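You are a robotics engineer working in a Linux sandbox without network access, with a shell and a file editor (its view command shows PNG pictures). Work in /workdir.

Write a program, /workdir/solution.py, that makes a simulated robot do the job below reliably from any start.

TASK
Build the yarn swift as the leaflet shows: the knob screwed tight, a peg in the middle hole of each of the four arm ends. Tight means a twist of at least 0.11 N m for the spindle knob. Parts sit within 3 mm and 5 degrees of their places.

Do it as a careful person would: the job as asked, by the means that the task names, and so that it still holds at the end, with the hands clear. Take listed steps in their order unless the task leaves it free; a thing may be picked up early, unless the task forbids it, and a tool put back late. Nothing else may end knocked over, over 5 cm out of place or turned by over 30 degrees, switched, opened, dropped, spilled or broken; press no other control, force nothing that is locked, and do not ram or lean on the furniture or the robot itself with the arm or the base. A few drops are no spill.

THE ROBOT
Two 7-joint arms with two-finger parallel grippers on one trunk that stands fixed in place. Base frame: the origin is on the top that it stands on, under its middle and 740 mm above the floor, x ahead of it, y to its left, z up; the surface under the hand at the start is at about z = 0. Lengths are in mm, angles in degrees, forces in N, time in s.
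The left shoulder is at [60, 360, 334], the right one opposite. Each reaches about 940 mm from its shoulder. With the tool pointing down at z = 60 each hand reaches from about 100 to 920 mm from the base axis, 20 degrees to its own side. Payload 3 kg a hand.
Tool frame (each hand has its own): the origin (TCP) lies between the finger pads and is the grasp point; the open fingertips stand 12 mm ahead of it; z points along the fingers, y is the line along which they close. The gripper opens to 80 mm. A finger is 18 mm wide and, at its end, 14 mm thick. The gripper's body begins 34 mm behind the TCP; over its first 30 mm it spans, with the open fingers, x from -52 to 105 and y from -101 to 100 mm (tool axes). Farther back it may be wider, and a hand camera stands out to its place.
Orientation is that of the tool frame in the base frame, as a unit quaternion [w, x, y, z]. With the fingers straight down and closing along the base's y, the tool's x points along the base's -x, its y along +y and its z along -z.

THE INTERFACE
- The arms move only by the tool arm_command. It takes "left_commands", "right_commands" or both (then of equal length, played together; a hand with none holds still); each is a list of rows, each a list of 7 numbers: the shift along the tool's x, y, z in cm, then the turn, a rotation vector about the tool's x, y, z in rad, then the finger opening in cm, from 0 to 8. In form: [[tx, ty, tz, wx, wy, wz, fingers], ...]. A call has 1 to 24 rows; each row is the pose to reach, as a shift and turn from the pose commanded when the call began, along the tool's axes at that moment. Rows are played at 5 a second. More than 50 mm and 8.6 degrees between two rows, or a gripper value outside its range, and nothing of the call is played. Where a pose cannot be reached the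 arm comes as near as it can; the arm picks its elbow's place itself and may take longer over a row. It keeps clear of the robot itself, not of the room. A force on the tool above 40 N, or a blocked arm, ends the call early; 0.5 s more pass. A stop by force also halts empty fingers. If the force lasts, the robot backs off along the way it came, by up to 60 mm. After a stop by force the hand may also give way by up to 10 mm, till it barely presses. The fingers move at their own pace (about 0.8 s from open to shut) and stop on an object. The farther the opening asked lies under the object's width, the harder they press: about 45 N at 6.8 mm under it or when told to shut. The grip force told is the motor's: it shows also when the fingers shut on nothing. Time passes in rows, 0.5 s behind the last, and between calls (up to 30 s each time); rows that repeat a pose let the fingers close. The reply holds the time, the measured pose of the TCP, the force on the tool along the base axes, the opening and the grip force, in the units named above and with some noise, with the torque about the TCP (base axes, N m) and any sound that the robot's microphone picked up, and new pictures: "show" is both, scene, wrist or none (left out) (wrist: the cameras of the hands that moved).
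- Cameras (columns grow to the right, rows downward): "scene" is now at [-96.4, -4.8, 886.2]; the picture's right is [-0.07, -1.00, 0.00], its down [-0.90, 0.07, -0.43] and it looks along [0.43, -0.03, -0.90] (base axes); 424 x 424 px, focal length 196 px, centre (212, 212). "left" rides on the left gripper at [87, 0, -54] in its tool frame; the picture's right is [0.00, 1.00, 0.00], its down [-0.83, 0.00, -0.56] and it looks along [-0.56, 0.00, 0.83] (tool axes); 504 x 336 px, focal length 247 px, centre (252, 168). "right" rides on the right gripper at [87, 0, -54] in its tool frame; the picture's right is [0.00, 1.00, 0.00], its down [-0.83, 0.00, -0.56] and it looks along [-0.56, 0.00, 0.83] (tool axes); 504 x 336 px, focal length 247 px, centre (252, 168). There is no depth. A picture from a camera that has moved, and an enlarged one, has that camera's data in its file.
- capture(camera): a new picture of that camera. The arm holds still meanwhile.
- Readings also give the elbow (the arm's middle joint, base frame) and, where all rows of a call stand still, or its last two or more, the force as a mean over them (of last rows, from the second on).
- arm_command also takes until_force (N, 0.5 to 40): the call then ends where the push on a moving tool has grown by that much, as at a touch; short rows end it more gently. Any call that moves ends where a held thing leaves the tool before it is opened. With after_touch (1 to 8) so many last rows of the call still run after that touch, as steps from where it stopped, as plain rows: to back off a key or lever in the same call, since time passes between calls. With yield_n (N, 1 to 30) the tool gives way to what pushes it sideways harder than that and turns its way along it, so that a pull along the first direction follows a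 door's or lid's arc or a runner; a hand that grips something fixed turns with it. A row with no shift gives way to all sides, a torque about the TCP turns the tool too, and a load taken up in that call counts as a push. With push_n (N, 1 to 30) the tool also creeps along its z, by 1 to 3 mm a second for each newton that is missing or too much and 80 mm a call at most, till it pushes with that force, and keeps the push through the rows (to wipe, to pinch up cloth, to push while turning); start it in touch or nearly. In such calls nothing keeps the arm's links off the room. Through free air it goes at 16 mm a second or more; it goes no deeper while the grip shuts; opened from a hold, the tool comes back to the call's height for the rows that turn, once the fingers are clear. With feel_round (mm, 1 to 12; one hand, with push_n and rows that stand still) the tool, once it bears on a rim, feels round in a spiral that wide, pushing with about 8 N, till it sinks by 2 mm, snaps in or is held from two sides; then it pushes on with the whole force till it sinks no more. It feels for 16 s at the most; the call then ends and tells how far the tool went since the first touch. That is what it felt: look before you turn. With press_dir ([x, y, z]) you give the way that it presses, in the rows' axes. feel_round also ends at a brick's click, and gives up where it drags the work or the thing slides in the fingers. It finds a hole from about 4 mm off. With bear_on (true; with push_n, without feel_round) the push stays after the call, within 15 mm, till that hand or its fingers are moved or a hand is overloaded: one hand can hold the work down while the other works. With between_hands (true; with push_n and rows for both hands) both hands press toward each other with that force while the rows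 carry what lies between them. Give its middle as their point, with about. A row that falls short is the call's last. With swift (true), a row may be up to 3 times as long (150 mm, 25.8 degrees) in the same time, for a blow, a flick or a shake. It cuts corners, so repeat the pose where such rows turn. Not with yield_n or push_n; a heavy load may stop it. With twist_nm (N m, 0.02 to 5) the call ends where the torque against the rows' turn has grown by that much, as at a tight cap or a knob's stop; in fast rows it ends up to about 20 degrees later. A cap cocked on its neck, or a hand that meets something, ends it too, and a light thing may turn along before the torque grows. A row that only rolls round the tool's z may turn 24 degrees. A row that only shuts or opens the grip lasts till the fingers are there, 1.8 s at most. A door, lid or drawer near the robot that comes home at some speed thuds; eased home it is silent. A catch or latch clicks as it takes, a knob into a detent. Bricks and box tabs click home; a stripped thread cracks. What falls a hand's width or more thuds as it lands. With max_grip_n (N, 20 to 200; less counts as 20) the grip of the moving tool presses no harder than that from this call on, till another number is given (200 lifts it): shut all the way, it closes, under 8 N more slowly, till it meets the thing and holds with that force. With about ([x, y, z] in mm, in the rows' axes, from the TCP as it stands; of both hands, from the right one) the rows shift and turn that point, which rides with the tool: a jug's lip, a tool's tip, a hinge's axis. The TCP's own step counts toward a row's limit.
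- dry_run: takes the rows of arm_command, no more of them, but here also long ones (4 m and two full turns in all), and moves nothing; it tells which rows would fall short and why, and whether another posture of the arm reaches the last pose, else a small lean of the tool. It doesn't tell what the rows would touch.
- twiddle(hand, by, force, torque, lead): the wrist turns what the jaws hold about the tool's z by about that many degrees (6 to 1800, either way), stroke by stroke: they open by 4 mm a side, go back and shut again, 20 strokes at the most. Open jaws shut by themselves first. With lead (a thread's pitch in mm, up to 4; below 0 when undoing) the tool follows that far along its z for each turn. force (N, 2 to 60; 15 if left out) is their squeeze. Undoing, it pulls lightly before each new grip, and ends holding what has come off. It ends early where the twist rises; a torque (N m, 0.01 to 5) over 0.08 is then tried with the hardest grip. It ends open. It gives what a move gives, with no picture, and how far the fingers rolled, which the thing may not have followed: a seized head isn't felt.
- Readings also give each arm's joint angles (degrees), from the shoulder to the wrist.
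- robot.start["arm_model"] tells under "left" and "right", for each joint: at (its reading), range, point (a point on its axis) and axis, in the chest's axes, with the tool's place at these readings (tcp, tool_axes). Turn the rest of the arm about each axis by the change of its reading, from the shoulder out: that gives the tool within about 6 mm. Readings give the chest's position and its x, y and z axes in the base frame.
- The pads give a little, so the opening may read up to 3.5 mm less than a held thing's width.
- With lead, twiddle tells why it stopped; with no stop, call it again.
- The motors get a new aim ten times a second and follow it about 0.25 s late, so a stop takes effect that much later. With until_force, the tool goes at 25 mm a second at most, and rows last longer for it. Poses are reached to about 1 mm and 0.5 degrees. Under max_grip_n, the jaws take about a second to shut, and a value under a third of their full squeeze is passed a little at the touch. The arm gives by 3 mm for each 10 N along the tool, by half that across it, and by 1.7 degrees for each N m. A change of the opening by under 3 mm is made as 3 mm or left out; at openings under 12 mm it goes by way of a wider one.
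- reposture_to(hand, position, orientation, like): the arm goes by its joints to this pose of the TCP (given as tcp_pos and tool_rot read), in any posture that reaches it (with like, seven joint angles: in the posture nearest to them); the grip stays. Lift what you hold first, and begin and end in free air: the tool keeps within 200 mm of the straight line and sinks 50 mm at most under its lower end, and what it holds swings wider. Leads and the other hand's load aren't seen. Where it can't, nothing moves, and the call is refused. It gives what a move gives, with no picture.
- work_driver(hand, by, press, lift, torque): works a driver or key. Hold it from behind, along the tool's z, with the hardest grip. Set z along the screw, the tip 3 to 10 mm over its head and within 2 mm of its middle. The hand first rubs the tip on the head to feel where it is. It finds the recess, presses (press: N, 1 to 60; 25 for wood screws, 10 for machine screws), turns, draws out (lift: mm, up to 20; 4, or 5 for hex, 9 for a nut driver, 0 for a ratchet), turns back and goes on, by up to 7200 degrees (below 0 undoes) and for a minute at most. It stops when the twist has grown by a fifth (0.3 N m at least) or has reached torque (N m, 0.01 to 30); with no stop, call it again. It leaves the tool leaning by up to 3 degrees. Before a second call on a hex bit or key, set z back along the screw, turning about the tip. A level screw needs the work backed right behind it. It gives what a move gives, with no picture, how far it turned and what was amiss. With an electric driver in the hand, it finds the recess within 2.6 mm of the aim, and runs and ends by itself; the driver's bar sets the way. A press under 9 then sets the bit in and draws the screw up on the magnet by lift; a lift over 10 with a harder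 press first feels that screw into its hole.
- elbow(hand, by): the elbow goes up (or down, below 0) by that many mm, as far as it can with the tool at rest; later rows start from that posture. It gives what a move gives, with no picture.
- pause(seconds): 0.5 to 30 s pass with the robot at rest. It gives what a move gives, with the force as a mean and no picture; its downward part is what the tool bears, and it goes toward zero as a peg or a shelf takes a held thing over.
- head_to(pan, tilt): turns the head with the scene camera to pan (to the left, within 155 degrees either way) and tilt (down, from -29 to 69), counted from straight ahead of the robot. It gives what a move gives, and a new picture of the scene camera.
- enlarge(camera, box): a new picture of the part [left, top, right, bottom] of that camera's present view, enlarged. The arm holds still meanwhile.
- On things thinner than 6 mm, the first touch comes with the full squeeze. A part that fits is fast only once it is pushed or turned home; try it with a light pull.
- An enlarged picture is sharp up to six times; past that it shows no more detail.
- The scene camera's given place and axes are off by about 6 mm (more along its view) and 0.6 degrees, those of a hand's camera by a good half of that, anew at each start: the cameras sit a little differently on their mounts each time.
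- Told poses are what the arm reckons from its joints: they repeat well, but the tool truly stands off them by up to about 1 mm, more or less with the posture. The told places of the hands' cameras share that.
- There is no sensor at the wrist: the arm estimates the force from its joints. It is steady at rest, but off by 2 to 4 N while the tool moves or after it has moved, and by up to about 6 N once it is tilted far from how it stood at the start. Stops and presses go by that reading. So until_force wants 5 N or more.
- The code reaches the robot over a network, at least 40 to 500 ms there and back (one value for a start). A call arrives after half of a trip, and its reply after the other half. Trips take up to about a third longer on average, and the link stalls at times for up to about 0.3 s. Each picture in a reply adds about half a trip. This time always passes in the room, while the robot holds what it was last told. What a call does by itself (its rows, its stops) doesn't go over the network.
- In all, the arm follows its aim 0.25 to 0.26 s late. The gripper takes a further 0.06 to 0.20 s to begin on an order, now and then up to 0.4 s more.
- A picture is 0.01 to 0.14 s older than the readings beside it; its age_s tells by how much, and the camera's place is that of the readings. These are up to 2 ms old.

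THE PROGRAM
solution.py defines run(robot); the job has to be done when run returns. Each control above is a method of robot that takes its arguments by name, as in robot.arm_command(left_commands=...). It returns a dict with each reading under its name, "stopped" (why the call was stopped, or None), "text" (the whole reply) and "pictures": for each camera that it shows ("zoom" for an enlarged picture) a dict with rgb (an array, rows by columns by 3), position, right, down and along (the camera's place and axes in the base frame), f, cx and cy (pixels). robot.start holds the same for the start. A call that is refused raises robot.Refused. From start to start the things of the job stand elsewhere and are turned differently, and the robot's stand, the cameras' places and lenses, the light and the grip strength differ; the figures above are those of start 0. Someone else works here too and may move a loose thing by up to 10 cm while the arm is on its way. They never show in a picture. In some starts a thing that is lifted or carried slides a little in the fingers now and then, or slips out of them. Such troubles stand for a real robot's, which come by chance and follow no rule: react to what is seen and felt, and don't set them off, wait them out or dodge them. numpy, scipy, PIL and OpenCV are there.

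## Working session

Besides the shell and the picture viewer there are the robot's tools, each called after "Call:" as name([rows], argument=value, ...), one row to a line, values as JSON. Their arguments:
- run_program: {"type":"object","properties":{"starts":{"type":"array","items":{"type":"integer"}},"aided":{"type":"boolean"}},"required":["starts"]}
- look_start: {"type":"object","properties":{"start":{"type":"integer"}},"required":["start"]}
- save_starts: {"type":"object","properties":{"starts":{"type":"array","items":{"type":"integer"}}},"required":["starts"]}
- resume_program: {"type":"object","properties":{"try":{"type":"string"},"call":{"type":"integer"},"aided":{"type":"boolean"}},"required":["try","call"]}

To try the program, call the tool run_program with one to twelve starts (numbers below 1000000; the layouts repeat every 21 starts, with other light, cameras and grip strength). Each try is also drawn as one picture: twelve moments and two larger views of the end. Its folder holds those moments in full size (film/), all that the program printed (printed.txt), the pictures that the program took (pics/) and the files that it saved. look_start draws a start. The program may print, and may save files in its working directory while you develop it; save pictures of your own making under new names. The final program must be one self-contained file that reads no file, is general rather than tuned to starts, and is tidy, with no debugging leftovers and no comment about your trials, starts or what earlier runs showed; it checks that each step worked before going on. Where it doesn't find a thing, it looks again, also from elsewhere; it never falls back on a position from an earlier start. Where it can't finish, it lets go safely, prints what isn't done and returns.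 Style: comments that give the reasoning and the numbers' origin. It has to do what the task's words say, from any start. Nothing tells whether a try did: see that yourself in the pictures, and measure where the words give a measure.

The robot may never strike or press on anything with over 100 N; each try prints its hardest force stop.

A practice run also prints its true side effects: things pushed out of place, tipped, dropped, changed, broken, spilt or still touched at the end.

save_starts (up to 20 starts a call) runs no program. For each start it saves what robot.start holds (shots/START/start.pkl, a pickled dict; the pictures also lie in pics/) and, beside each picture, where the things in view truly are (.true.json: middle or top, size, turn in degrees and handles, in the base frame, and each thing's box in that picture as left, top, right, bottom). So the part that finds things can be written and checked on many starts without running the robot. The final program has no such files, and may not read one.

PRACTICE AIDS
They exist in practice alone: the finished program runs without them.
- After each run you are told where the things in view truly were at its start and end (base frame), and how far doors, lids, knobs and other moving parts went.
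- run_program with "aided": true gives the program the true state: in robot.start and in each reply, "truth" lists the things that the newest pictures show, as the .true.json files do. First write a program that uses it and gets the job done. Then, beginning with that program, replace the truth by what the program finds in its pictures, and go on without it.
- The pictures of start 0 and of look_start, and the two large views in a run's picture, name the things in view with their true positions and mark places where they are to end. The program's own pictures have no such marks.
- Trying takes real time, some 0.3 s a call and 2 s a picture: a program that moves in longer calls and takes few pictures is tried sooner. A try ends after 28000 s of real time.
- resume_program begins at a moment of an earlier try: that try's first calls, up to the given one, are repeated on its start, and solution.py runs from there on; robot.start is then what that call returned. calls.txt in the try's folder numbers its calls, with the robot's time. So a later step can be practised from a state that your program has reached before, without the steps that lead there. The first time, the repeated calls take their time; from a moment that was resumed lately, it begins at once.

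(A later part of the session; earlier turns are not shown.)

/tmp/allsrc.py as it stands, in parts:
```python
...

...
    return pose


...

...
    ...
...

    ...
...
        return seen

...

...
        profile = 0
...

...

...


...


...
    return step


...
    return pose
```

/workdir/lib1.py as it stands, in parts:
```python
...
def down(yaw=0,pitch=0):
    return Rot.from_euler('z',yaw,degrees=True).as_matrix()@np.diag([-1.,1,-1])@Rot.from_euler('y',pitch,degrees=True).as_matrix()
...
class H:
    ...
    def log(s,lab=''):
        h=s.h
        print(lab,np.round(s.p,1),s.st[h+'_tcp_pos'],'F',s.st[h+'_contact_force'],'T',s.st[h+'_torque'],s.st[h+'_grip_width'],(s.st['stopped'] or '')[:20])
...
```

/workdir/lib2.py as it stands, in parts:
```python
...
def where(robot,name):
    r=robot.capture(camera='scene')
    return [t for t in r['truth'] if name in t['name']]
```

View /tmp/a.png

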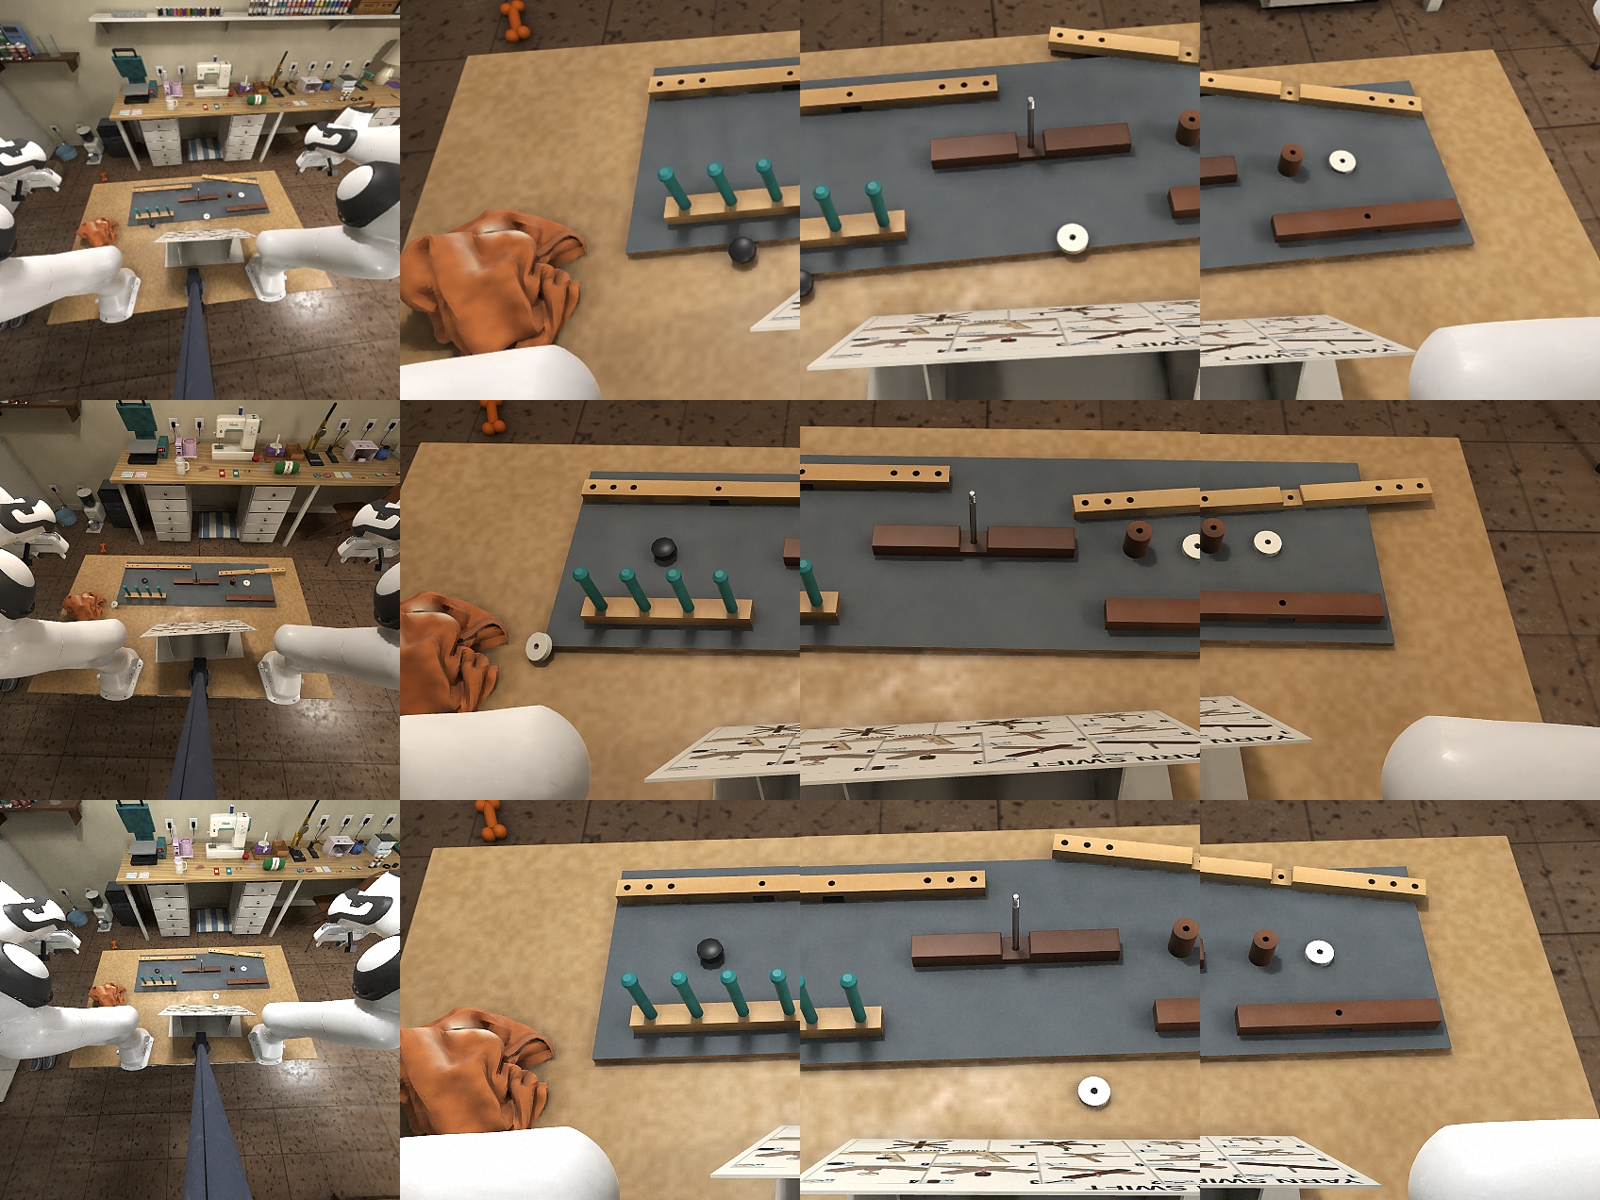

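```bash
mkdir -p /workdir/src && cd /workdir/src && cat > a_geom.py <<'E'
"""Build the yarn swift that the leaflet shows.

The leaflet's order: foot with spindle, cross foot, spacer, washer, arm (notch up), arm (notch
down), washer, knob, four pegs in the middle holes; the arms stand at 45 degrees to the feet.

Every part has a small solid model. Its outline is fitted to the pictures: first to the head's
view of the bench, then from close by before a grip, and once more in the fingers before it is
put on. Grips and paths are chosen against a height map of what is on the bench.
Lengths are in mm, angles in degrees, poses are 4 x 4 matrices in the base frame.
"""
import itertools

import cv2
import numpy as np
from scipy import ndimage
from scipy.spatial.transform import Rotation

X, Y, Z = np.eye(3)


class Trouble(Exception):
    """A step failed in a way that a fresh look and another attempt may mend."""


# ---------------------------------------------------------------------------------------------
# Poses
# ---------------------------------------------------------------------------------------------

def turn(axis, degrees):
    return cv2.Rodrigues(np.radians(degrees) * np.asarray(axis, float))[0]


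def pose_of(position=(0, 0, 0), rotation=np.eye(3)):
    pose = np.eye(4)
    pose[:3, :3], pose[:3, 3] = rotation, position
    return pose


def inverse(pose):
    return pose_of(-pose[:3, :3].T @ pose[:3, 3], pose[:3, :3].T)


def carry(pose, points):
    return np.asarray(points, float) @ pose[:3, :3].T + pose[:3, 3]


def shifted(pose, shift):
    return pose_of(pose[:3, 3] + shift, pose[:3, :3])


def swung(pose, point, degrees):
    """The pose turned about the vertical through a point."""
    spin = turn(Z, degrees)
    return pose_of(point + spin @ (pose[:3, 3] - point), spin @ pose[:3, :3])


def unit(vectors):
    return vectors / np.maximum(np.linalg.norm(vectors, axis=-1, keepdims=True), 1e-9)


def wrap(degrees, period=360):
    return (degrees + period / 2) % period - period / 2


def heading(vector):
    return np.degrees(np.arctan2(vector[1], vector[0]))


def angle_between(a, b):
    return np.degrees(np.arccos(np.clip(unit(a) @ unit(b), -1, 1)))


def rotation_onto(a, b):
    """The least rotation that lays direction a along direction b."""
    return turn(unit(np.cross(a, b)), angle_between(a, b))


def apart(a, b):
    """Distance between two poses."""
    return np.linalg.norm(a[:3, 3] - b[:3, 3])


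def tool_rotation(yaw, pitch=0.0, roll=0.0):
    """Fingers down. At yaw 0 they close along y and the camera is on the robot's side; pitch
    leans the hand away from the camera's side, and at 34 the camera looks straight down."""
    return turn(Z, yaw) @ np.diag([-1.0, 1.0, -1.0]) @ turn(Y, pitch) @ turn(X, roll)


def tool_angles(pose):
    """Yaw, pitch and roll of a tool pose, as tool_rotation takes them."""
    upright = pose[:3, :3] @ np.diag([-1.0, 1.0, -1.0])
    yaw, pitch, roll = Rotation.from_matrix(upright).as_euler("ZYX", degrees=True)
    return np.array([yaw, pitch, -roll])


def steps(low, high, spacing):
    """Middles of equal steps, at most spacing long, from low to high."""
    count = max(1, int(np.ceil(abs(high - low) / spacing)))
    return low + (high - low) * (np.arange(count) + 0.5) / count


# ---------------------------------------------------------------------------------------------
# Solid models
# ---------------------------------------------------------------------------------------------

class Shape:
    """A rigid thing: convex solids (what it hides), edge samples (its outline in a picture) and
    skin samples (its colour in a picture and the room that it takes)."""

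    def __init__(self, name, colour=None):
        self.name, self.colour = name, colour
        self.solids = []                   # rows of outward normal and offset
        self.edges = np.zeros((0, 13))     # point, tangent, both faces' normals, sharp or not
        self.skin = np.zeros((0, 6))       # point, normal

    def add_edges(self, points, tangents, first, second, sharp=True):
        columns = [np.broadcast_to(v, points.shape) for v in (points, tangents, first, second)]
        rows = np.hstack(columns + [np.full((len(points), 1), float(sharp))])
        self.edges = np.vstack([self.edges, rows])

    def add_line(self, a, b, first, second, sharp=True):
        length = np.linalg.norm(b - a)
        along = steps(0, length, np.clip(length / 12, 2.0, 6.0))
        self.add_edges(a + np.outer(along, unit(b - a)), unit(b - a), first, second, sharp)

    def add_skin(self, points, normals):
        rows = np.hstack([points, np.broadcast_to(normals, points.shape)])
        self.skin = np.vstack([self.skin, rows])

    def add_box(self, low, high, spacing=4.0):
        low, high = np.array(low, float), np.array(high, float)
        self.solids.append(np.column_stack([np.vstack([np.eye(3), -np.eye(3)]), [*high, *-low]]))
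        ticks = [np.linspace(a, b, int(np.ceil((b - a) / spacing)) + 1) for a, b in zip(low, high)]
        for axis, (sign, end) in itertools.product(range(3), ((-1, low), (1, high))):
            face = ticks[:axis] + [end[axis:axis + 1]] + ticks[axis + 1:]
            self.add_skin(np.stack(np.meshgrid(*face), -1).reshape(-1, 3), sign * np.eye(3)[axis])
        return self

    def add_prism(self, profile, width):
        """The edges of a profile (x, z; counter-clockwise) that is drawn out along y."""
        corners = np.array([(x, 0, z) for x, z in profile], float)
        following = np.roll(corners, -1, axis=0)
        normals = unit(np.cross(following - corners, Y)) * -1
        side = Y * width / 2
        for i, (a, b) in enumerate(zip(corners, following)):
            self.add_line(a - side, a + side, normals[i - 1], normals[i])
            for sign in (-1, 1):
                self.add_line(a + sign * side, b + sign * side, normals[i], sign * Y)
        return self

    def add_hole(self, x, z, radius, normal):
        out = circle(16)
        self.add_edges([x, 0, z] + radius * out, np.cross(Z, out), normal, normal)
        return self

    def add_round(self, profile, sides=40):
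        """A profile (radius, z; from the bottom up) turned about z. With few sides the corners
        between them are edges in their own right."""
        corners, flats = circle(sides), circle(sides, 0.5)
        inset = np.cos(np.pi / sides)
        rings = [(0.0, profile[0][1])] + list(profile) + [(0.0, profile[-1][1])]
        below = None
        for (r0, z0), (r1, z1) in zip(rings, rings[1:]):
            normals = unit(flats * (z1 - z0) + Z * (r0 - r1))
            if below is not None:
                for part in steps(0, 1, 0.34 if sides < 20 else 1):
                    rim = r0 * (corners + part * (np.roll(corners, -1, axis=0) - corners)) + Z * z0
                    keep = slice(None, None, 2 if r0 < 6 else 1)
                    self.add_edges(rim[keep], np.cross(Z, flats)[keep], below[keep], normals[keep])
            below = normals
            for part in steps(0, 1, 4 / np.hypot(r1 - r0, z1 - z0)):
                radius = r0 + part * (r1 - r0)
                out = circle(int(1.6 * radius) + 3)
                self.add_skin(radius * out + Z * (z0 + part * (z1 - z0)),
                              unit(out * (z1 - z0) + Z * (r0 - r1)))
            if z1 > z0:
                offsets = normals[:, 2] * z0 + np.hypot(*normals[0, :2]) * r0 * inset
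                self.solids.append(np.vstack([np.column_stack([normals, offsets])[::sides // 20 or 1],
                                              [[0, 0, 1, z1], [0, 0, -1, -z0]]]))
                for i, corner in enumerate(corners):
                    self.add_line(r0 * corner + Z * z0, r1 * corner + Z * z1,
                                  normals[i - 1], normals[i], sharp=sides < 20)
        return self

    def hides(self, points, eye, margin):
        """Which points (in this shape's frame) lie behind it, if it is grown by margin."""
        hidden = np.zeros(len(points), bool)
        for planes in self.solids:
            outside = points @ planes[:, :3].T - planes[:, 3] - margin
            rate = (eye - points) @ planes[:, :3].T
            crossing = -outside / np.where(np.abs(rate) < 1e-9, 1e-9, rate)
            enters = np.where(rate < -1e-9, crossing, 0).max(axis=1)
            leaves = np.where(rate < -1e-9, 1, crossing).min(axis=1)
            hidden |= np.maximum(enters, 0) < np.minimum(leaves, 1)
        return hidden


def circle(count, phase=0.0):
    angles = 2 * np.pi * (np.arange(count) + phase) / count
    return np.column_stack([np.cos(angles), np.sin(angles), np.zeros(count)])


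def notched_bar(name, colour, length, width, height, notch):
    """A bar along x with its half-lap notch on top; the origin is its middle."""
    l, w, h, n = length / 2, width / 2, height / 2, notch / 2
    bar = Shape(name, colour)
    bar.add_box((-l, -w, -h), (-n, w, h)).add_box((n, -w, -h), (l, w, h))
    bar.add_box((-n - 1, -w, -h), (n + 1, w, 0))
    bar.add_prism([(-l, -h), (l, -h), (l, h), (n, h), (n, 0), (-n, 0), (-n, h), (-l, h)], width)
    return bar


# The kit's sizes, measured in close pictures and between the fingers.
BASE = notched_bar("foot with spindle", "brown", 260, 34, 22, 35)
BASE.add_round([(4, 0), (4, 99), (3, 100)])
FOOT = notched_bar("cross foot", "brown", 260, 34, 22, 35)
FOOT.add_hole(0, 0, 4.5, Z).add_hole(0, -11, 4.5, -Z)
ARM = notched_bar("arm", "wood", 400, 28, 18, 29)
ARM.add_hole(0, 0, 4.5, Z).add_hole(0, -9, 4.5, -Z)
for _x, _up in itertools.product((-185, -155, -125, 125, 155, 185), (-1, 1)):
    ARM.add_hole(_x, 9 * _up, 4.8, _up * Z)
SPACER = Shape("spacer", "brown").add_round([(16, -20), (16, 20)])
SPACER.add_hole(0, 20, 4.4, Z).add_hole(0, -20, 4.4, -Z)
WASHER = Shape("washer", "white").add_round([(19, -4), (19, 4)])
WASHER.add_hole(0, 4, 4.4, Z).add_hole(0, -4, 4.4, -Z)
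KNOB = Shape("knob", "black").add_round([(17.2, -10.5), (17.2, 8)], sides=10)
KNOB.add_hole(0, -10.5, 4, -Z)
PEG = Shape("peg", "teal").add_round([(4.3, -50.5), (4.3, -34.5), (7.5, -34.5), (7.5, 38),
                                      (9.5, 42), (9.5, 46), (5, 50.5)])
BOARD = Shape("board", "grey").add_box((-440, -150, -5.5), (440, 150, 5.5), spacing=20)
BOARD.add_prism([(-440, -5.5), (440, -5.5), (440, 5.5), (-440, 5.5)], 300)
BOARD_TOP = 11.0


def gripper(opening):
    """The hand in its tool frame, from the data sheet and from the head's pictures of it."""
    hand = Shape("hand")
    for sign in (-1, 1):
        for x, near, far, back, front in ((9, 0, 14, -6, 12), (10, 4, 21, -20, -6),
                                          (11, 8, 28, -34, -20)):
            low, high = sorted((sign * (opening / 2 + near), sign * (opening / 2 + far)))
            hand.add_box((-x, low, back), (x, high, front), spacing=5)
    hand.fingers = list(hand.solids)
    hand.add_box((-27, -103, -50), (27, 103, -34), spacing=7)      # palm
    hand.add_box((-33, -103, -112), (33, 103, -50), spacing=10)
    hand.add_box((-55, -16, -88), (-29, 16, -45), spacing=7)       # plug housing
    hand.add_box((29, -15, -106), (76, 15, -70), spacing=8)        # camera stalk
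    hand.add_box((72, -15, -91), (114, 15, -49), spacing=7)        # camera
    hand.add_box((-55, -55, -260), (55, 55, -112), spacing=25)     # wrist
    hand.solids = hand.fingers       # only the fingers come into the hand camera's view
    return hand
E
cat > b_vision.py <<'E'


# ---------------------------------------------------------------------------------------------
# Pictures
# ---------------------------------------------------------------------------------------------

class Picture:
    """A picture with its camera, and the maps that the search for parts works on."""

    def __init__(self, shot, correction=np.eye(4), hand=(), cast=(0.0, 0.0)):
        self.rgb = np.asarray(shot["rgb"], np.float32)
        self.f, self.centre = shot["f"], np.array([shot["cx"], shot["cy"]]) - 0.5
        axes = np.column_stack([shot["right"], shot["down"], shot["along"]])
        self.told = pose_of(shot["position"], Rotation.from_matrix(axes).as_matrix())
        self.camera = self.told @ correction
        self.hand, self.cast = list(hand), cast
        self.smooth = cv2.GaussianBlur(self.rgb, (0, 0), 0.8)
        # Most pixels lie on plain faces, so the median slope is the grain's.
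        self.grain = float(np.median(np.linalg.norm(np.diff(self.smooth, axis=1), axis=2))) + 0.3
        self.maps = {}

    @property
    def eye(self):
        return self.camera[:3, 3]

    def project(self, points):
        """Pixels and depths of points."""
        local = (points - self.eye) @ self.camera[:3, :3]
        depth = np.maximum(local[..., 2], 1e-3)
        return self.centre + self.f * local[..., :2] / depth[..., None], depth

    def back_project(self, pixels, height):
        rays = np.column_stack([(pixels - self.centre) / self.f, np.ones(len(pixels))])
        rays = rays @ self.camera[:3, :3].T
        return self.eye + rays * ((height - self.eye[2]) / np.minimum(rays[:, 2], -1e-3))[:, None]

    def contains(self, pixels, border=3):
        size = np.array(self.rgb.shape[1::-1])
        return np.all((pixels >= border) & (pixels <= size - 1 - border), axis=-1)

    def shows(self, points, others=()):
        """Which points lie in the frame, behind neither the fingers nor the other things."""
        seen = self.contains(self.project(points)[0])
        for (shape, pose), margin in [(o, 3.0) for o in self.hand] + [(o, 0.6) for o in others]:
            if seen.any():
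                back = inverse(pose)
                seen[seen] = ~shape.hides(carry(back, points[seen]), carry(back, self.eye), margin)
        return seen

    def outline(self, shape, pose, others=()):
        """The visible edge samples of a thing: points, their normals in the picture and whether
        they border on the background."""
        eye = carry(inverse(pose), self.eye)
        rays = eye - shape.edges[:, :3]
        first = np.einsum("ij,ij->i", rays, shape.edges[:, 6:9]) > 0
        second = np.einsum("ij,ij->i", rays, shape.edges[:, 9:12]) > 0
        facing = (first != second) | (first & (shape.edges[:, 12] > 0))
        edges, border = shape.edges[facing], (first != second)[facing]
        points = carry(pose, edges[:, :3])
        seen = self.shows(points, others)
        seen[seen] = ~shape.hides(edges[seen, :3], eye, -0.35)
        points, edges, border = points[seen], edges[seen], border[seen]
        pixels = self.project(points)[0]
        along = self.project(points + 0.1 * edges[:, 3:6] @ pose[:3, :3].T)[0] - pixels
        normals = unit(along[:, ::-1] * [1, -1])
        outward = (edges[:, 6:9] + edges[:, 9:12]) @ pose[:3, :3].T
        flip = np.einsum("ij,ij->i", self.project(points + 0.1 * outward)[0] - pixels, normals) < 0
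        normals[flip] *= -1
        return points, normals, border

    def edge_offsets(self, pixels, normals, reach):
        """How far along each normal (pixels) the picture has its edge, and how clear that is."""
        offsets = np.arange(-reach - 1.5, reach + 1.51, 0.5)
        line = pixels[:, None] + offsets[:, None] * normals[:, None]
        along = (normals[:, ::-1] * [1, -1])[:, None]
        profile = 0
        for side in (-1.5, 0.0, 1.5):
            spots = (line + side * along).astype(np.float32)
            profile = profile + cv2.remap(self.smooth, spots, None, cv2.INTER_CUBIC,
                                          borderMode=cv2.BORDER_REPLICATE) / 3
        slope = np.linalg.norm(profile[:, 2:] - profile[:, :-2], axis=2)
        left, middle, right = slope[:, :-2], slope[:, 1:-1], slope[:, 2:]
        offsets = offsets[2:-2]
        peaks = np.where((middle > left) & (middle >= right), middle, 0)
        clear = peaks ** 2 / (peaks ** 2 + (3 * self.grain) ** 2)
        best = np.argmax(clear * peaks ** 0.3 * np.exp(-(offsets / reach) ** 2), axis=1)
        at = np.arange(len(pixels)), best
        bend = np.minimum(left[at] - 2 * middle[at] + right[at], -1e-6)
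        return offsets[best] + 0.25 * np.clip((left[at] - right[at]) / bend, -1, 1), clear[at]

    def edge_map(self, blur):
        """Edge direction as a doubled angle; its length is 1 at any clear edge, dim or bright."""
        if "edges" not in self.maps:
            gx, gy = (cv2.Sobel(self.smooth, cv2.CV_32F, *d, scale=0.125) for d in ((1, 0), (0, 1)))
            xx, xy, yy = (cv2.GaussianBlur(v.sum(axis=2), (0, 0), 0.8)
                          for v in (gx * gx, gx * gy, gy * gy))
            floor = (2 * self.grain) ** 2 + (0.04 * self.smooth.mean(axis=2)) ** 2
            self.maps["edges"] = np.dstack([xx - yy, 2 * xy]) / (xx + yy + floor)[..., None]
        if ("edges", blur) not in self.maps:
            # An edge is about four pixels wide; blurring thins it out by this gain.
            gain = max(1.0, np.hypot(blur, 1.6) / 1.8)
            wide = gain * cv2.GaussianBlur(self.maps["edges"], (0, 0), blur)
            self.maps["edges", blur] = wide / np.maximum(1, np.linalg.norm(wide, axis=2))[..., None]
        return self.maps["edges", blur]

    def tones(self):
        """Redness, yellowness and brightness as logarithms; the first two hardly change in
        shadow, and are zero on the grey board once the camera's cast is known."""
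        if "tones" not in self.maps:
            red, green, blue = np.moveaxis(np.log(cv2.GaussianBlur(self.rgb, (0, 0), 1.2) + 6), 2, 0)
            self.maps["tones"] = red - green, green - blue, green
        redness, yellowness, brightness = self.maps["tones"]
        return redness - self.cast[0], yellowness - self.cast[1], brightness


# ---------------------------------------------------------------------------------------------
# Fitting a model to pictures
# ---------------------------------------------------------------------------------------------

def edge_equations(picture, shape, pose, others, reach):
    """Per edge sample: its point, how its pixel moves along the normal per mm of the point, how
    far the picture's edge is off, and a weight."""
    points, normals, _ = picture.outline(shape, pose, others)
    if not len(points):
        return points, points, np.zeros(0), np.zeros(0)
    pixels, depth = picture.project(points)
    offsets, clear = picture.edge_offsets(pixels, normals, reach)
    lean = np.einsum("ij,ij->i", normals, pixels - picture.centre)
    rates = np.column_stack([picture.f * normals, -lean]) / depth[:, None] @ picture.camera[:3, :3].T
    return points, rates, offsets, clear


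def solve(jacobian, offsets, clear, reach, spread, drift):
    """One robust least-squares step. spread is each unknown's prior deviation and drift how far it
    has already left its prior. Errors along an edge go together, so all samples count as about
    40 separate ones of half a pixel."""
    prior = 1 / np.maximum(spread, 1e-5) ** 2
    step = np.zeros(len(spread))
    for scale in (0.6, 0.4, 0.3, 0.3):
        misfit = (offsets - jacobian @ step) / (scale * reach)
        weights = clear / (1 + misfit ** 2) ** 2 * min(1, 40 / max(clear.sum(), 1)) / 0.25
        weighted = jacobian.T * weights
        step = np.linalg.solve(weighted @ jacobian + np.diag(prior), weighted @ offsets - prior * drift)
    return step


def nudged(pose, step, axes=np.eye(3)):
    return pose_of(pose[:3, 3] + axes @ step[:3], cv2.Rodrigues(axes @ step[3:6])[0] @ pose[:3, :3])


def deviations(shift, tilt):
    return np.concatenate([np.broadcast_to(shift, 3), np.radians(np.broadcast_to(tilt, 3))])


def refine(pictures, shape, pose, spread, others=(), axes=np.eye(3), reaches=(5, 3, 2, 2)):
    """Pull a nearly right pose onto the pictures' edges. spread is along and about the axes."""
    drift = np.zeros(6)
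    for reach in reaches:
        parts = [edge_equations(picture, shape, pose, others, reach) for picture in pictures]
        points, rates, offsets, clear = (np.concatenate(column) for column in zip(*parts))
        jacobian = np.hstack([rates @ axes, np.cross(points - pose[:3, 3], rates) @ axes])
        step = solve(jacobian, offsets, clear, reach, spread, drift)
        pose, drift = nudged(pose, step, axes), drift + step
    return pose
E
cd /workdir; cat > dv.py <<'E'
import pickle,sys,time,os
import numpy as np
src=''.join(open('/workdir/src/'+f).read() for f in sorted(os.listdir('/workdir/src')) if f.endswith('.py'))
open('/tmp/allsrc.py','w').write(src)
exec(compile(src,'/tmp/allsrc.py','exec'))
from PIL import Image
np.set_printoptions(precision=2,suppress=True,linewidth=200)
def load(s): return pickle.load(open(f'/workdir/runs/018_start{s}/data.pkl','rb'))
def toolpose(d):
    q=d['rot']; return pose_of(d['tcp'],Rotation.from_quat([q[1],q[2],q[3],q[0]]).as_matrix())
def handpic(d,corr=np.eye(4),cast=(0,0)): return Picture(d['pic'],corr,[(gripper(d['g']),toolpose(d))],cast)
def draw(p,items,sc=2,others=()):
    im=cv2.resize(np.clip(p.rgb,0,255).astype(np.uint8),None,fx=sc,fy=sc,interpolation=cv2.INTER_CUBIC)
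    for k,(shape,pose) in enumerate(items):
        pts,n,b=p.outline(shape,pose,others)
        for u,bb in zip(p.project(pts)[0],b):
            cv2.circle(im,tuple(int(round(v)) for v in ((u+.5)*sc-.5)*16),12,(0,255,0) if bb else (255,0,255),-1,cv2.LINE_AA,4)
    return im
def sheet(ims,cols,out='/tmp/a.png'):
    h=max(i.shape[0] for i in ims); w=max(i.shape[1] for i in ims)
    M=np.zeros((h*((len(ims)+cols-1)//cols),w*cols,3),np.uint8)
    for k,i in enumerate(ims): M[k//cols*h:k//cols*h+i.shape[0],k%cols*w:k%cols*w+i.shape[1]]=i
    Image.fromarray(M).save(out)
def desc(p): return f"{p[:3,3]} yaw {heading(p[:3,0]):.2f} tilt {angle_between(p[:3,2],Z):.2f}"
E
cat > t1.py <<'E'
from dv import *
for S in (BASE,FOOT,ARM,SPACER,WASHER,KNOB,PEG,gripper(50)): print(S.name,len(S.edges),len(S.skin),len(S.solids))
print(tool_angles(pose_of((0,0,0),tool_rotation(100,30,7))))
D=load(8); ims=[]
for d in [d for d in D if d['lab']=='cal'][:4]:
    p=handpic(d); T=pose_of((515,30,22),turn(Z,90)); t=time.time()
    T2=refine([p],BASE,T,deviations(10,3),reaches=(12,8,5,3,2,2)); print(desc(T2),time.time()-t,p.grain)
    ims.append(draw(p,[(BASE,T2)],1.6))
sheet(ims,2)
E
python3 t1.py
```

```text
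foot with spindle 1132 2952 5
cross foot 384 2708 3
arm 658 3160 3
spacer 592 404 1
washer 272 246 1
knob 176 312 1
peg 1420 437 5
hand 0 3482 6
[100.  30.   7.]
[516.31  27.47  20.27] yaw 89.78 tilt 0.12 0.013158321380615234 0.953432846069336
[516.83  27.28  21.43] yaw 89.64 tilt 0.31 0.0156097412109375 0.9012192964553833
[518.76  32.97  18.45] yaw 89.65 tilt 1.58 0.013367176055908203 1.4650478839874268
[518.73  31.2   20.41] yaw 89.80 tilt 0.65 0.012236356735229492 1.6324704170227051
```

View /tmp/a.png

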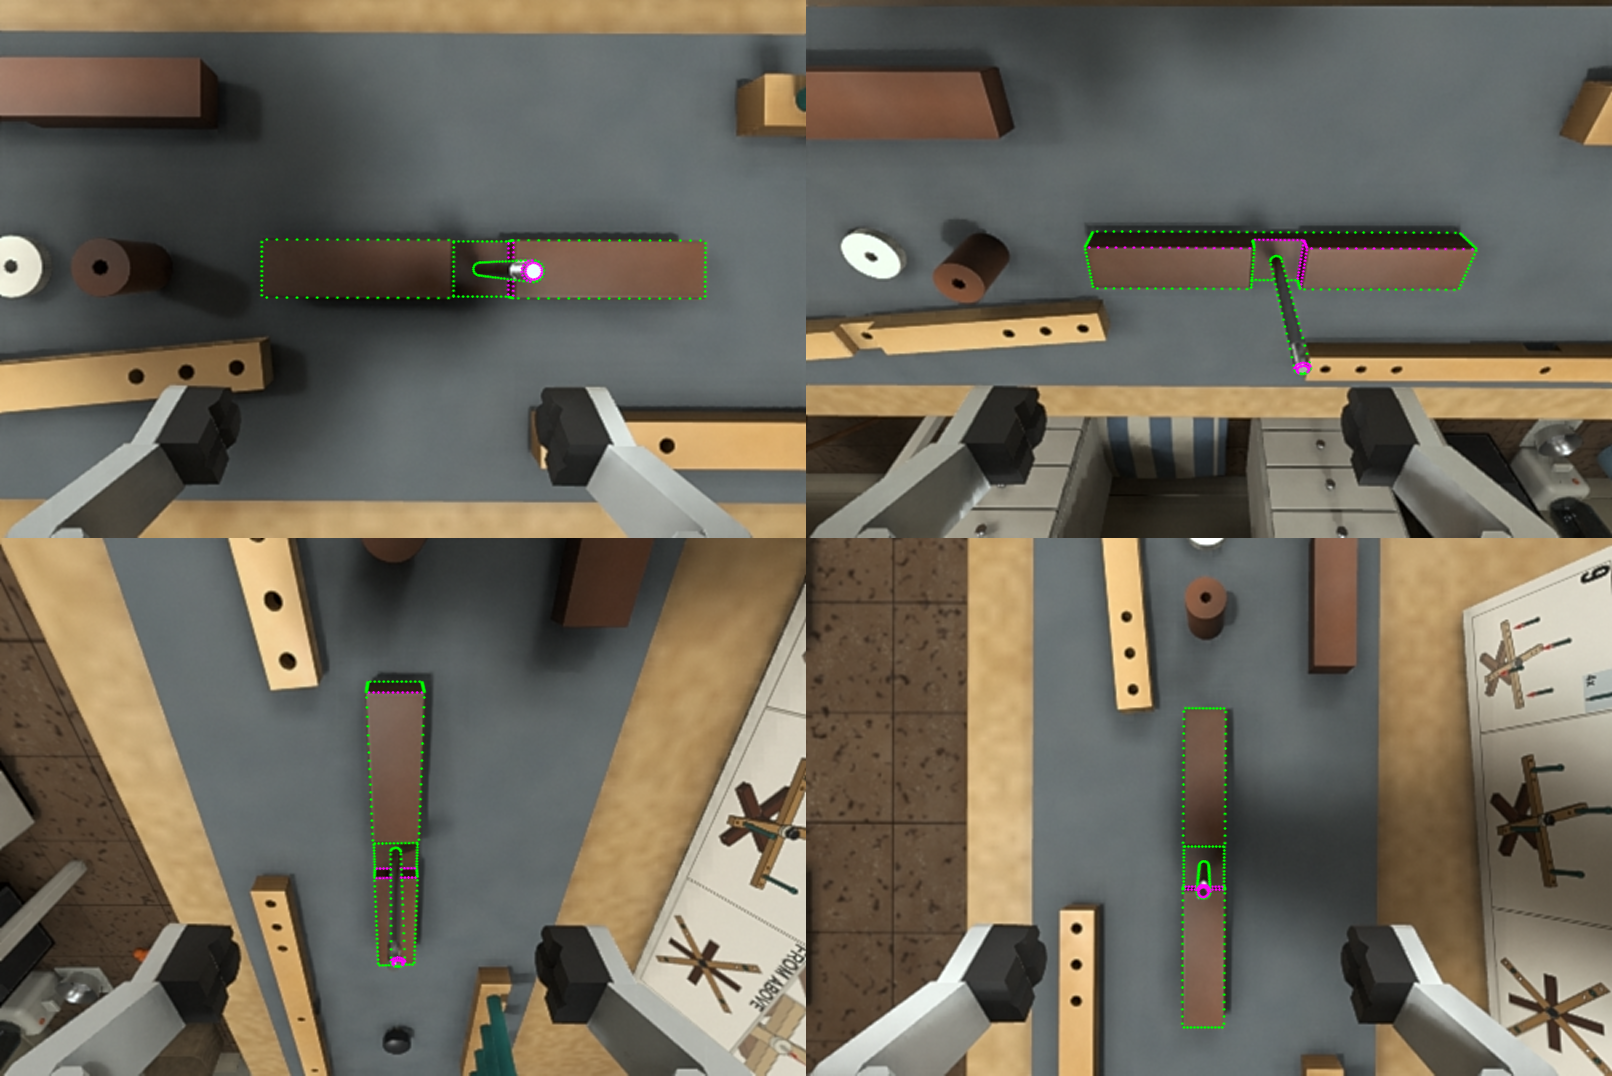

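```bash
cd /workdir; cat >> src/b_vision.py <<'E'


def calibrate(pictures, shape, poses):
    """How a hand camera truly sits on its mount, from views of one thing at rest; poses are that
    thing's poses as each view has it. Returns the correction and the thing's pose."""
    # The data sheet gives 3 to 4 mm and 0.35 degrees for the mount; these priors are twice that.
    spread = np.concatenate([deviations((30, 30, 2), (0.3, 0.3, 5)), deviations(7, 0.7)])
    pose, correction, drift = poses[0], np.eye(4), np.zeros(12)
    for round_, reach in enumerate((20, 6, 3, 2, 2, 2)):
        columns = []
        for picture, own in zip(pictures, poses):
            if round_:
                points, rates, offsets, clear = edge_equations(picture, shape, pose, (), reach)
            else:
                # The first step goes by the separate fits, since the views are still far apart.
                seen, rates, offsets, clear = edge_equations(picture, shape, own, (), 2)
                points = carry(pose @ inverse(own), seen)
                offsets = offsets + np.einsum("ij,ij->i", rates, seen - points)
            axes = picture.camera[:3, :3]
            jacobian = np.hstack([rates, np.cross(points - pose[:3, 3], rates), -rates @ axes,
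                                  -np.cross(points - picture.eye, rates) @ axes])
            columns.append((jacobian, offsets, clear))
        jacobian, offsets, clear = (np.concatenate(column) for column in zip(*columns))
        step = solve(jacobian, offsets, clear, reach, spread * np.sqrt(len(pictures)), drift)
        pose, drift = nudged(pose, step[:6]), drift + step
        correction = correction @ nudged(np.eye(4), step[6:])
        for picture in pictures:
            picture.camera = picture.told @ correction
    return correction, pose
E
cat > t2.py <<'E'
from dv import *
CAL={}
SH={'cross foot':FOOT,'swift arm':ARM,'nylon washer':WASHER,'swift spacer':SPACER,'spindle knob':KNOB}
def tpose(t): return pose_of(t['centre'],turn(Z,t['yaw'])@turn(X,180 if t['tilt']>90 else 0))
for s in (1,8,26,27,49,23):
    D=load(s); y0=[t for t in D[0]['truth'] if 'with sp' in t['name']][0]['centre'][1]
    for h in ('right','left'):
        for sel in ([0,1,2,3,4,5,6],[0,1,4,5],[1,2,5,4]):
            ds=[d for d in D if d['lab']=='cal' and d['h']==h]; ps=[handpic(ds[i]) for i in sel]
            T=pose_of((515,y0,22),turn(Z,90))
            own=[refine([p],BASE,T,deviations(10,3),reaches=(12,8,5,3,2,2)) for p in ps]
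            C,P=calibrate(ps,BASE,own)
            if len(sel)==7: CAL[s,h]=C
            res=[]
            for d in ds:
                p=handpic(d,C); res.append(refine([p],BASE,P,deviations((5,5,1),(.1,.1,2)))[:3,3]-P[:3,3])
            print(s,h,len(sel),C[:3,3],np.degrees(cv2.Rodrigues(C[:3,:3])[0].ravel()),'|',P[:3,3]-T[:3,3],f'{angle_between(P[:3,2],Z):.2f}','max res',np.abs(res).max(0))
pickle.dump(CAL,open('cal.pkl','wb'))
E
python3 t2.py
```

```text
Traceback (most recent call last):
  File "/workdir/t2.py", line 6, in <module>
    D=load(s); y0=[t for t in D[0]['truth'] if 'with sp' in t['name']][0]['centre'][1]
                  ~~~~~~~~~~~~~~~~~~~~~~~~~~~~~~~~~~~~~~~~~~~~~~~~~~~~^^^
IndexError: list index out of range
```

```bash
cd /workdir; python3 - <<'E'
from dv import *
for s in (1,8,26,27,49,23):
    D=load(s); print(s,[t['name'][:9] for t in D[0]['truth']],[d['lab'][-6:] for d in D if 'hover' in d['lab']])
E
cat >> dv.py <<'E'
Y0={1:-70,8:30,26:-20,27:-20,49:-20,23:-20}
E
sed -i "s/y0=\[t for.*/y0=Y0[s]/" t2.py; python3 t2.py
```

```text
1 ['cross foo', 'swift spa', 'swift arm', 'nylon was', 'swift arm', 'nylon was', 'yarn peg', 'yarn peg', 'yarn peg', 'yarn peg', 'spindle k', 'orange t-'] ['s foot', 'spacer', 'ft arm', 'washer', 'washer', 'ft arm', 'e knob', 'r pegs']
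8 ['cross foo', 'swift spa', 'swift arm', 'nylon was', 'swift arm', 'nylon was', 'yarn peg', 'yarn peg', 'yarn peg', 'yarn peg', 'spindle k', 'orange t-'] ['s foot', 'spacer', 'ft arm', 'washer', 'ft arm', 'washer', 'e knob', 'r pegs']
26 ['cross foo', 'swift spa', 'swift arm', 'nylon was', 'swift arm', 'yarn peg', 'spindle k', 'orange t-'] ['s foot', 'spacer', 'ft arm', 'washer', 'ft arm', 'e knob', 'r pegs']
27 ['cross foo', 'swift spa', 'swift arm', 'nylon was', 'swift arm', 'nylon was', 'yarn peg', 'yarn peg', 'orange t-'] ['s foot', 'spacer', 'ft arm', 'washer', 'ft arm', 'washer', 'r pegs']
49 ['cross foo', 'swift spa', 'swift arm', 'nylon was', 'swift arm', 'nylon was', 'yarn peg', 'yarn peg', 'yarn peg', 'yarn peg', 'spindle k', 'orange t-'] ['s foot', 'spacer', 'ft arm', 'washer', 'ft arm', 'washer', 'e knob', 'r pegs']
23 ['cross foo', 'swift spa', 'swift arm', 'nylon was', 'swift arm', 'nylon was', 'spindle k', 'orange t-'] ['s foot', 'spacer', 'ft arm', 'washer', 'ft arm', 'washer', 'e knob', 'r pegs']
1 right 7 [1.6  0.56 5.7 ] [ 0.1  -0.05 -0.02] | [-0.06 -0.28  0.57] 0.06 max res [0.2  0.63 0.54]
1 right 4 [1.57 0.2  5.38] [-0.03 -0.03 -0.06] | [-0.02 -0.29  1.01] 0.06 max res [0.28 1.07 0.39]
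1 right 4 [1.76 0.2  4.88] [-0.08 -0.08  0.08] | [-0.29 -0.38  1.33] 0.08 max res [0.47 1.42 0.37]
1 left 7 [-1.06  0.51 -4.93] [ 0.02 -0.12  0.18] | [ 0.25  0.05 -0.14] 0.18 max res [0.25 0.27 0.35]
1 left 4 [-1.35  0.8  -4.83] [ 0.09 -0.07  0.16] | [ 0.3   0.05 -0.19] 0.13 max res [0.26 0.2  0.41]
1 left 4 [-1.07  0.32 -5.2 ] [-0.06 -0.12  0.19] | [0.18 0.02 0.23] 0.12 max res [0.18 0.34 0.3 ]
8 right 7 [ 3.05 -2.07 -0.91] [-0.21  0.04 -0.36] | [ 0.06  0.41 -0.59] 0.11 max res [0.27 0.28 0.55]
8 right 4 [ 2.97 -2.08 -1.13] [-0.2   0.05 -0.39] | [ 0.01  0.54 -0.52] 0.11 max res [0.25 0.45 0.5 ]
8 right 4 [ 3.3  -2.64 -0.52] [-0.26 -0.02 -0.2 ] | [ 0.33  0.46 -1.17] 0.11 max res [0.78 0.53 0.65]
8 left 7 [ 2.18  3.4  -2.97] [-0.01 -0.11 -0.06] | [ 0.12  0.61 -0.05] 0.05 max res [0.17 0.2  0.53]
8 left 4 [ 2.33  3.38 -2.96] [-0.02 -0.14 -0.02] | [ 0.13  0.62 -0.07] 0.04 max res [0.15 0.22 0.54]
8 left 4 [ 2.21  3.24 -2.83] [-0.05 -0.13 -0.07] | [ 0.12  0.65 -0.05] 0.04 max res [0.23 0.26 0.55]
26 right 7 [-0.1  -3.64 -1.47] [-0.39  0.07  0.16] | [-0.76 -0.48 -0.21] 0.10 max res [0.29 0.78 0.34]
26 right 4 [-0.34 -3.53 -1.44] [-0.34  0.09  0.11] | [-0.84 -0.44 -0.37] 0.10 max res [0.51 0.64 0.45]
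26 right 4 [-0.39 -3.62 -1.27] [-0.33  0.12  0.16] | [-0.84 -0.51 -0.68] 0.18 max res [0.43 0.76 0.53]
26 left 7 [-0.1   1.67 -0.26] [-0.14  0.15 -0.12] | [-0.36  0.45 -0.66] 0.05 max res [0.31 0.37 0.34]
26 left 4 [-0.1   1.21 -0.93] [-0.27  0.16 -0.06] | [-0.43  0.41 -0.23] 0.06 max res [0.3  0.64 0.5 ]
26 left 4 [-0.09  1.15  0.25] [-0.2   0.19 -0.23] | [-0.26  0.48 -1.16] 0.17 max res [0.62 0.35 0.33]
27 right 7 [ 2.49 -1.87 -4.07] [-0.17 -0.06  0.22] | [-0.11 -0.1   0.41] 0.07 max res [0.14 0.54 0.41]
27 right 4 [ 2.58 -1.47 -3.79] [-0.05 -0.08  0.24] | [-0.13 -0.09  0.07] 0.05 max res [0.15 0.69 0.22]
27 right 4 [ 2.57 -1.84 -3.7 ] [-0.11 -0.09  0.28] | [-0.13 -0.06 -0.07] 0.05 max res [0.38 0.45 0.28]
27 left 7 [ 1.62 -0.56 -2.34] [-0.03  0.04 -0.07] | [-0.08 -0.01  0.28] 0.15 max res [0.61 0.32 0.49]
27 left 4 [ 1.75 -0.82 -2.85] [-0.12  0.02  0.05] | [-0.1   0.07  0.52] 0.22 max res [0.63 0.44 0.65]
27 left 4 [ 1.9  -0.82 -3.85] [-0.29 -0.03  0.07] | [-0.04  0.08  1.96] 0.02 max res [0.68 0.69 0.42]
49 right 7 [-3.23 -1.61  6.94] [ 0.05 -0.31  0.22] | [-0.09  0.84  0.52] 0.11 max res [0.08 0.29 0.36]
49 right 4 [-3.28 -1.8   6.74] [-0.01 -0.3   0.23] | [-0.1   0.83  0.63] 0.13 max res [0.2  0.67 0.36]
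49 right 4 [-3.33 -1.79  6.41] [-0.03 -0.28  0.19] | [-0.17  0.82  0.91] 0.07 max res [0.28 0.91 0.42]
49 left 7 [ 0.23 -0.24  0.38] [0.1  0.02 0.12] | [-0.25  0.59 -0.79] 0.05 max res [0.25 0.51 0.4 ]
49 left 4 [ 0.19 -0.62 -0.1 ] [-0.01  0.03  0.16] | [-0.28  0.53 -0.43] 0.07 max res [0.09 0.73 0.46]
49 left 4 [-0.27 -0.21  0.27] [0.07 0.11 0.03] | [-0.3   0.76 -0.48] 0.07 max res [0.26 0.67 0.3 ]
23 right 7 [-0.67 -1.56  4.16] [-0.04  0.29 -0.08] | [ 0.53 -0.39  1.27] 0.13 max res [0.14 0.1  0.18]
23 right 4 [-0.12 -1.72  4.14] [-0.08  0.18  0.02] | [ 0.56 -0.42  1.39] 0.10 max res [0.33 0.17 0.16]
23 right 4 [-0.04 -1.54  3.75] [-0.1   0.15  0.08] | [ 0.48 -0.39  1.83] 0.10 max res [0.43 0.28 0.18]
23 left 7 [1.25 3.04 4.07] [-0.13  0.53  0.33] | [0.63 0.08 0.46] 0.15 max res [0.23 1.24 0.34]
23 left 4 [1.2  2.59 3.52] [-0.27  0.56  0.37] | [0.59 0.16 0.78] 0.10 max res [0.33 1.45 0.48]
23 left 4 [0.63 2.24 4.18] [-0.27  0.7   0.08] | [0.71 0.11 0.13] 0.13 max res [0.65 1.25 0.42]
```

```bash
cd /workdir; cat > t3.py <<'E'
from dv import *
CAL=pickle.load(open('cal.pkl','rb'))
ims=[]
for s,h in ((23,'left'),(1,'right'),(26,'right')):
    D=load(s); T=pose_of((515,Y0[s],22),turn(Z,90))
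    ds=[d for d in D if d['lab']=='cal' and d['h']==h]
    ps=[handpic(d,CAL[s,h]) for d in ds]
    P=refine(ps,BASE,T,deviations((5,5,1),(.1,.1,2)))
    for k,p in enumerate(ps):
        Q=refine([p],BASE,P,deviations((5,5,1),(.1,.1,2)))
        pts,rates,off,clear=edge_equations(p,BASE,P,(),2)
        L=carry(inverse(P),pts); sc=np.linalg.norm(rates,axis=1)
        out=[]
        for nm,m in (('end+',L[:,0]>129),('end-',L[:,0]<-129),('n+',(abs(L[:,0]-17.5)<.1)),('n-',(abs(L[:,0]+17.5)<.1)),('s+',(L[:,1]>16.9)&(L[:,2]>10)),('s-',(L[:,1]<-16.9)&(L[:,2]>10)),('rod',(L[:,2]>15)&(L[:,2]<98)),('tip',L[:,2]>98.5)):
            if m.any(): out.append(f"{nm} {np.median((off/sc)[m]):5.2f}/{np.mean(clear[m]):.1f}")
        print(s,h,k,Q[:3,3]-P[:3,3],' '.join(out))
E
python3 t3.py
```

```text
23 left 0 [-0.24  0.11 -0.03] end+  0.10/0.9 end-  0.03/0.8 n+  0.13/0.9 n-  0.41/0.9 s+  0.01/0.9 s- -0.48/0.9 tip  0.02/1.0
23 left 1 [ 0.13 -0.1   0.07] end+ -0.18/1.0 end-  0.04/1.0 n+  0.66/1.0 n-  0.39/1.0 s+ -0.08/1.0 s-  0.04/0.9 rod -0.02/1.0 tip  0.24/1.0
23 left 2 [-0.04  0.07  0.37] end+  0.03/1.0 end-  0.55/0.9 n+ -0.61/0.6 n- -0.13/0.9 s+ -0.02/1.0 s-  0.01/0.9 rod -0.19/0.9 tip  0.17/0.9
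23 left 3 [ 0.21 -1.29 -0.21] end+ -0.74/0.9 end-  0.54/0.7 n+ -0.82/0.9 n-  0.79/0.9 s+ -0.47/0.9 s- -0.20/0.9 tip -0.49/1.0
23 left 4 [-0.24 -0.34  0.04] end+ -0.39/0.9 end-  0.61/1.0 n+ -0.10/1.0 n-  0.21/0.9 s+  0.04/1.0 s- -0.77/1.0 tip -0.43/1.0
23 left 5 [ 0.03  0.27 -0.25] end+  0.05/1.0 end- -0.37/0.9 n+ -0.13/0.8 n-  0.31/0.9 s+ -0.42/0.8 s-  0.30/1.0 rod  0.17/0.9 tip  0.22/1.0
23 left 6 [ 0.01 -0.29 -0.07] end-  0.36/0.9 n+ -1.00/0.9 n- -0.24/0.9 s+ -0.28/0.9 s- -0.53/0.9 rod  0.03/0.9 tip -0.20/0.9
1 right 0 [0.14 0.09 0.59] end+  0.29/1.0 end-  0.63/0.9 n+ -0.50/0.9 n- -0.36/0.8 s+ -0.18/1.0 s- -0.07/1.0 rod  0.05/0.9 tip -0.10/1.0
1 right 1 [-0.03 -0.04  0.09] end+  0.06/1.0 end-  0.03/1.0 n+  0.02/1.0 n- -0.09/1.0 s+ -0.05/1.0 s- -0.24/1.0 rod -0.06/1.0 tip  0.32/0.9
1 right 2 [-0.13 -0.21  0.06] end+ -0.17/0.9 n+  0.29/1.0 n- -0.16/0.9 s+ -0.09/0.9 s- -0.61/0.9 rod -0.08/0.9 tip  0.01/1.0
1 right 3 [-0.2   0.59  0.24] end+  0.25/0.8 end- -0.14/0.9 n+ -1.65/0.9 n-  0.08/0.9 s+  0.02/0.9 s-  0.28/0.9 rod -0.81/0.8 tip -0.74/1.0
1 right 4 [ 0.07 -0.19  0.05] end+ -0.12/1.0 end-  0.27/1.0 n+ -1.01/1.0 n- -0.07/1.0 s+ -0.32/1.0 s- -0.19/1.0 rod  0.05/0.9 tip -0.11/1.0
1 right 5 [-0.17  0.12 -0.12] end+ -0.01/1.0 end- -0.37/1.0 n+ -0.30/0.9 n- -0.18/0.9 s+ -0.00/0.9 s- -0.10/1.0 rod  0.20/0.9 tip  0.19/1.0
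1 right 6 [ 0.19  0.38 -0.13] end+  0.37/0.9 n+  0.00/1.0 n- -0.03/1.0 s+ -0.33/0.9 s- -0.39/0.9 tip -0.25/1.0
26 right 0 [-0.06  0.65 -0.14] end+  0.39/0.9 end- -0.40/0.9 n+ -0.50/0.9 n- -0.17/0.9 s+ -0.30/0.9 s- -0.40/1.0 tip -0.06/1.0
26 right 1 [ 0.14  0.03 -0.3 ] end+ -0.27/1.0 end- -0.07/1.0 n+  0.65/1.0 n-  0.59/1.0 s+  0.08/1.0 s- -0.18/1.0 rod  0.00/1.0 tip -0.05/1.0
26 right 2 [-0.1   0.07 -0.23] end+  0.01/1.0 end- -0.09/0.7 n+  0.09/1.0 n- -1.35/0.9 s+ -0.05/0.9 s- -0.35/0.9 rod -0.22/0.9 tip  0.15/0.9
26 right 3 [ 0.17 -0.27  0.  ] end+  0.06/0.9 end-  0.17/0.9 n+ -0.22/0.8 n- -1.28/1.0 s+ -0.51/0.9 s- -0.09/0.9 tip -0.39/1.0
26 right 4 [-0.27 -0.43  0.01] end+ -0.09/1.0 end-  0.32/1.0 n+ -0.68/1.0 n- -0.80/1.0 s+ -0.02/1.0 s- -0.53/1.0 rod -0.98/1.0 tip -0.30/1.0
26 right 5 [-0.08 -0.15  0.03] end+ -0.03/1.0 end- -0.06/0.9 n+  0.46/0.8 n- -0.06/0.9 s+ -0.12/0.9 s-  0.11/1.0 rod  0.25/1.0 tip  0.24/0.9
26 right 6 [ 0.29 -0.19  0.32] end+  0.08/0.9 end-  0.33/0.9 n+  0.17/0.9 n- -1.22/1.0 s+ -0.46/1.0 s- -0.28/0.9 rod  0.03/0.8 tip -0.12/1.0
```

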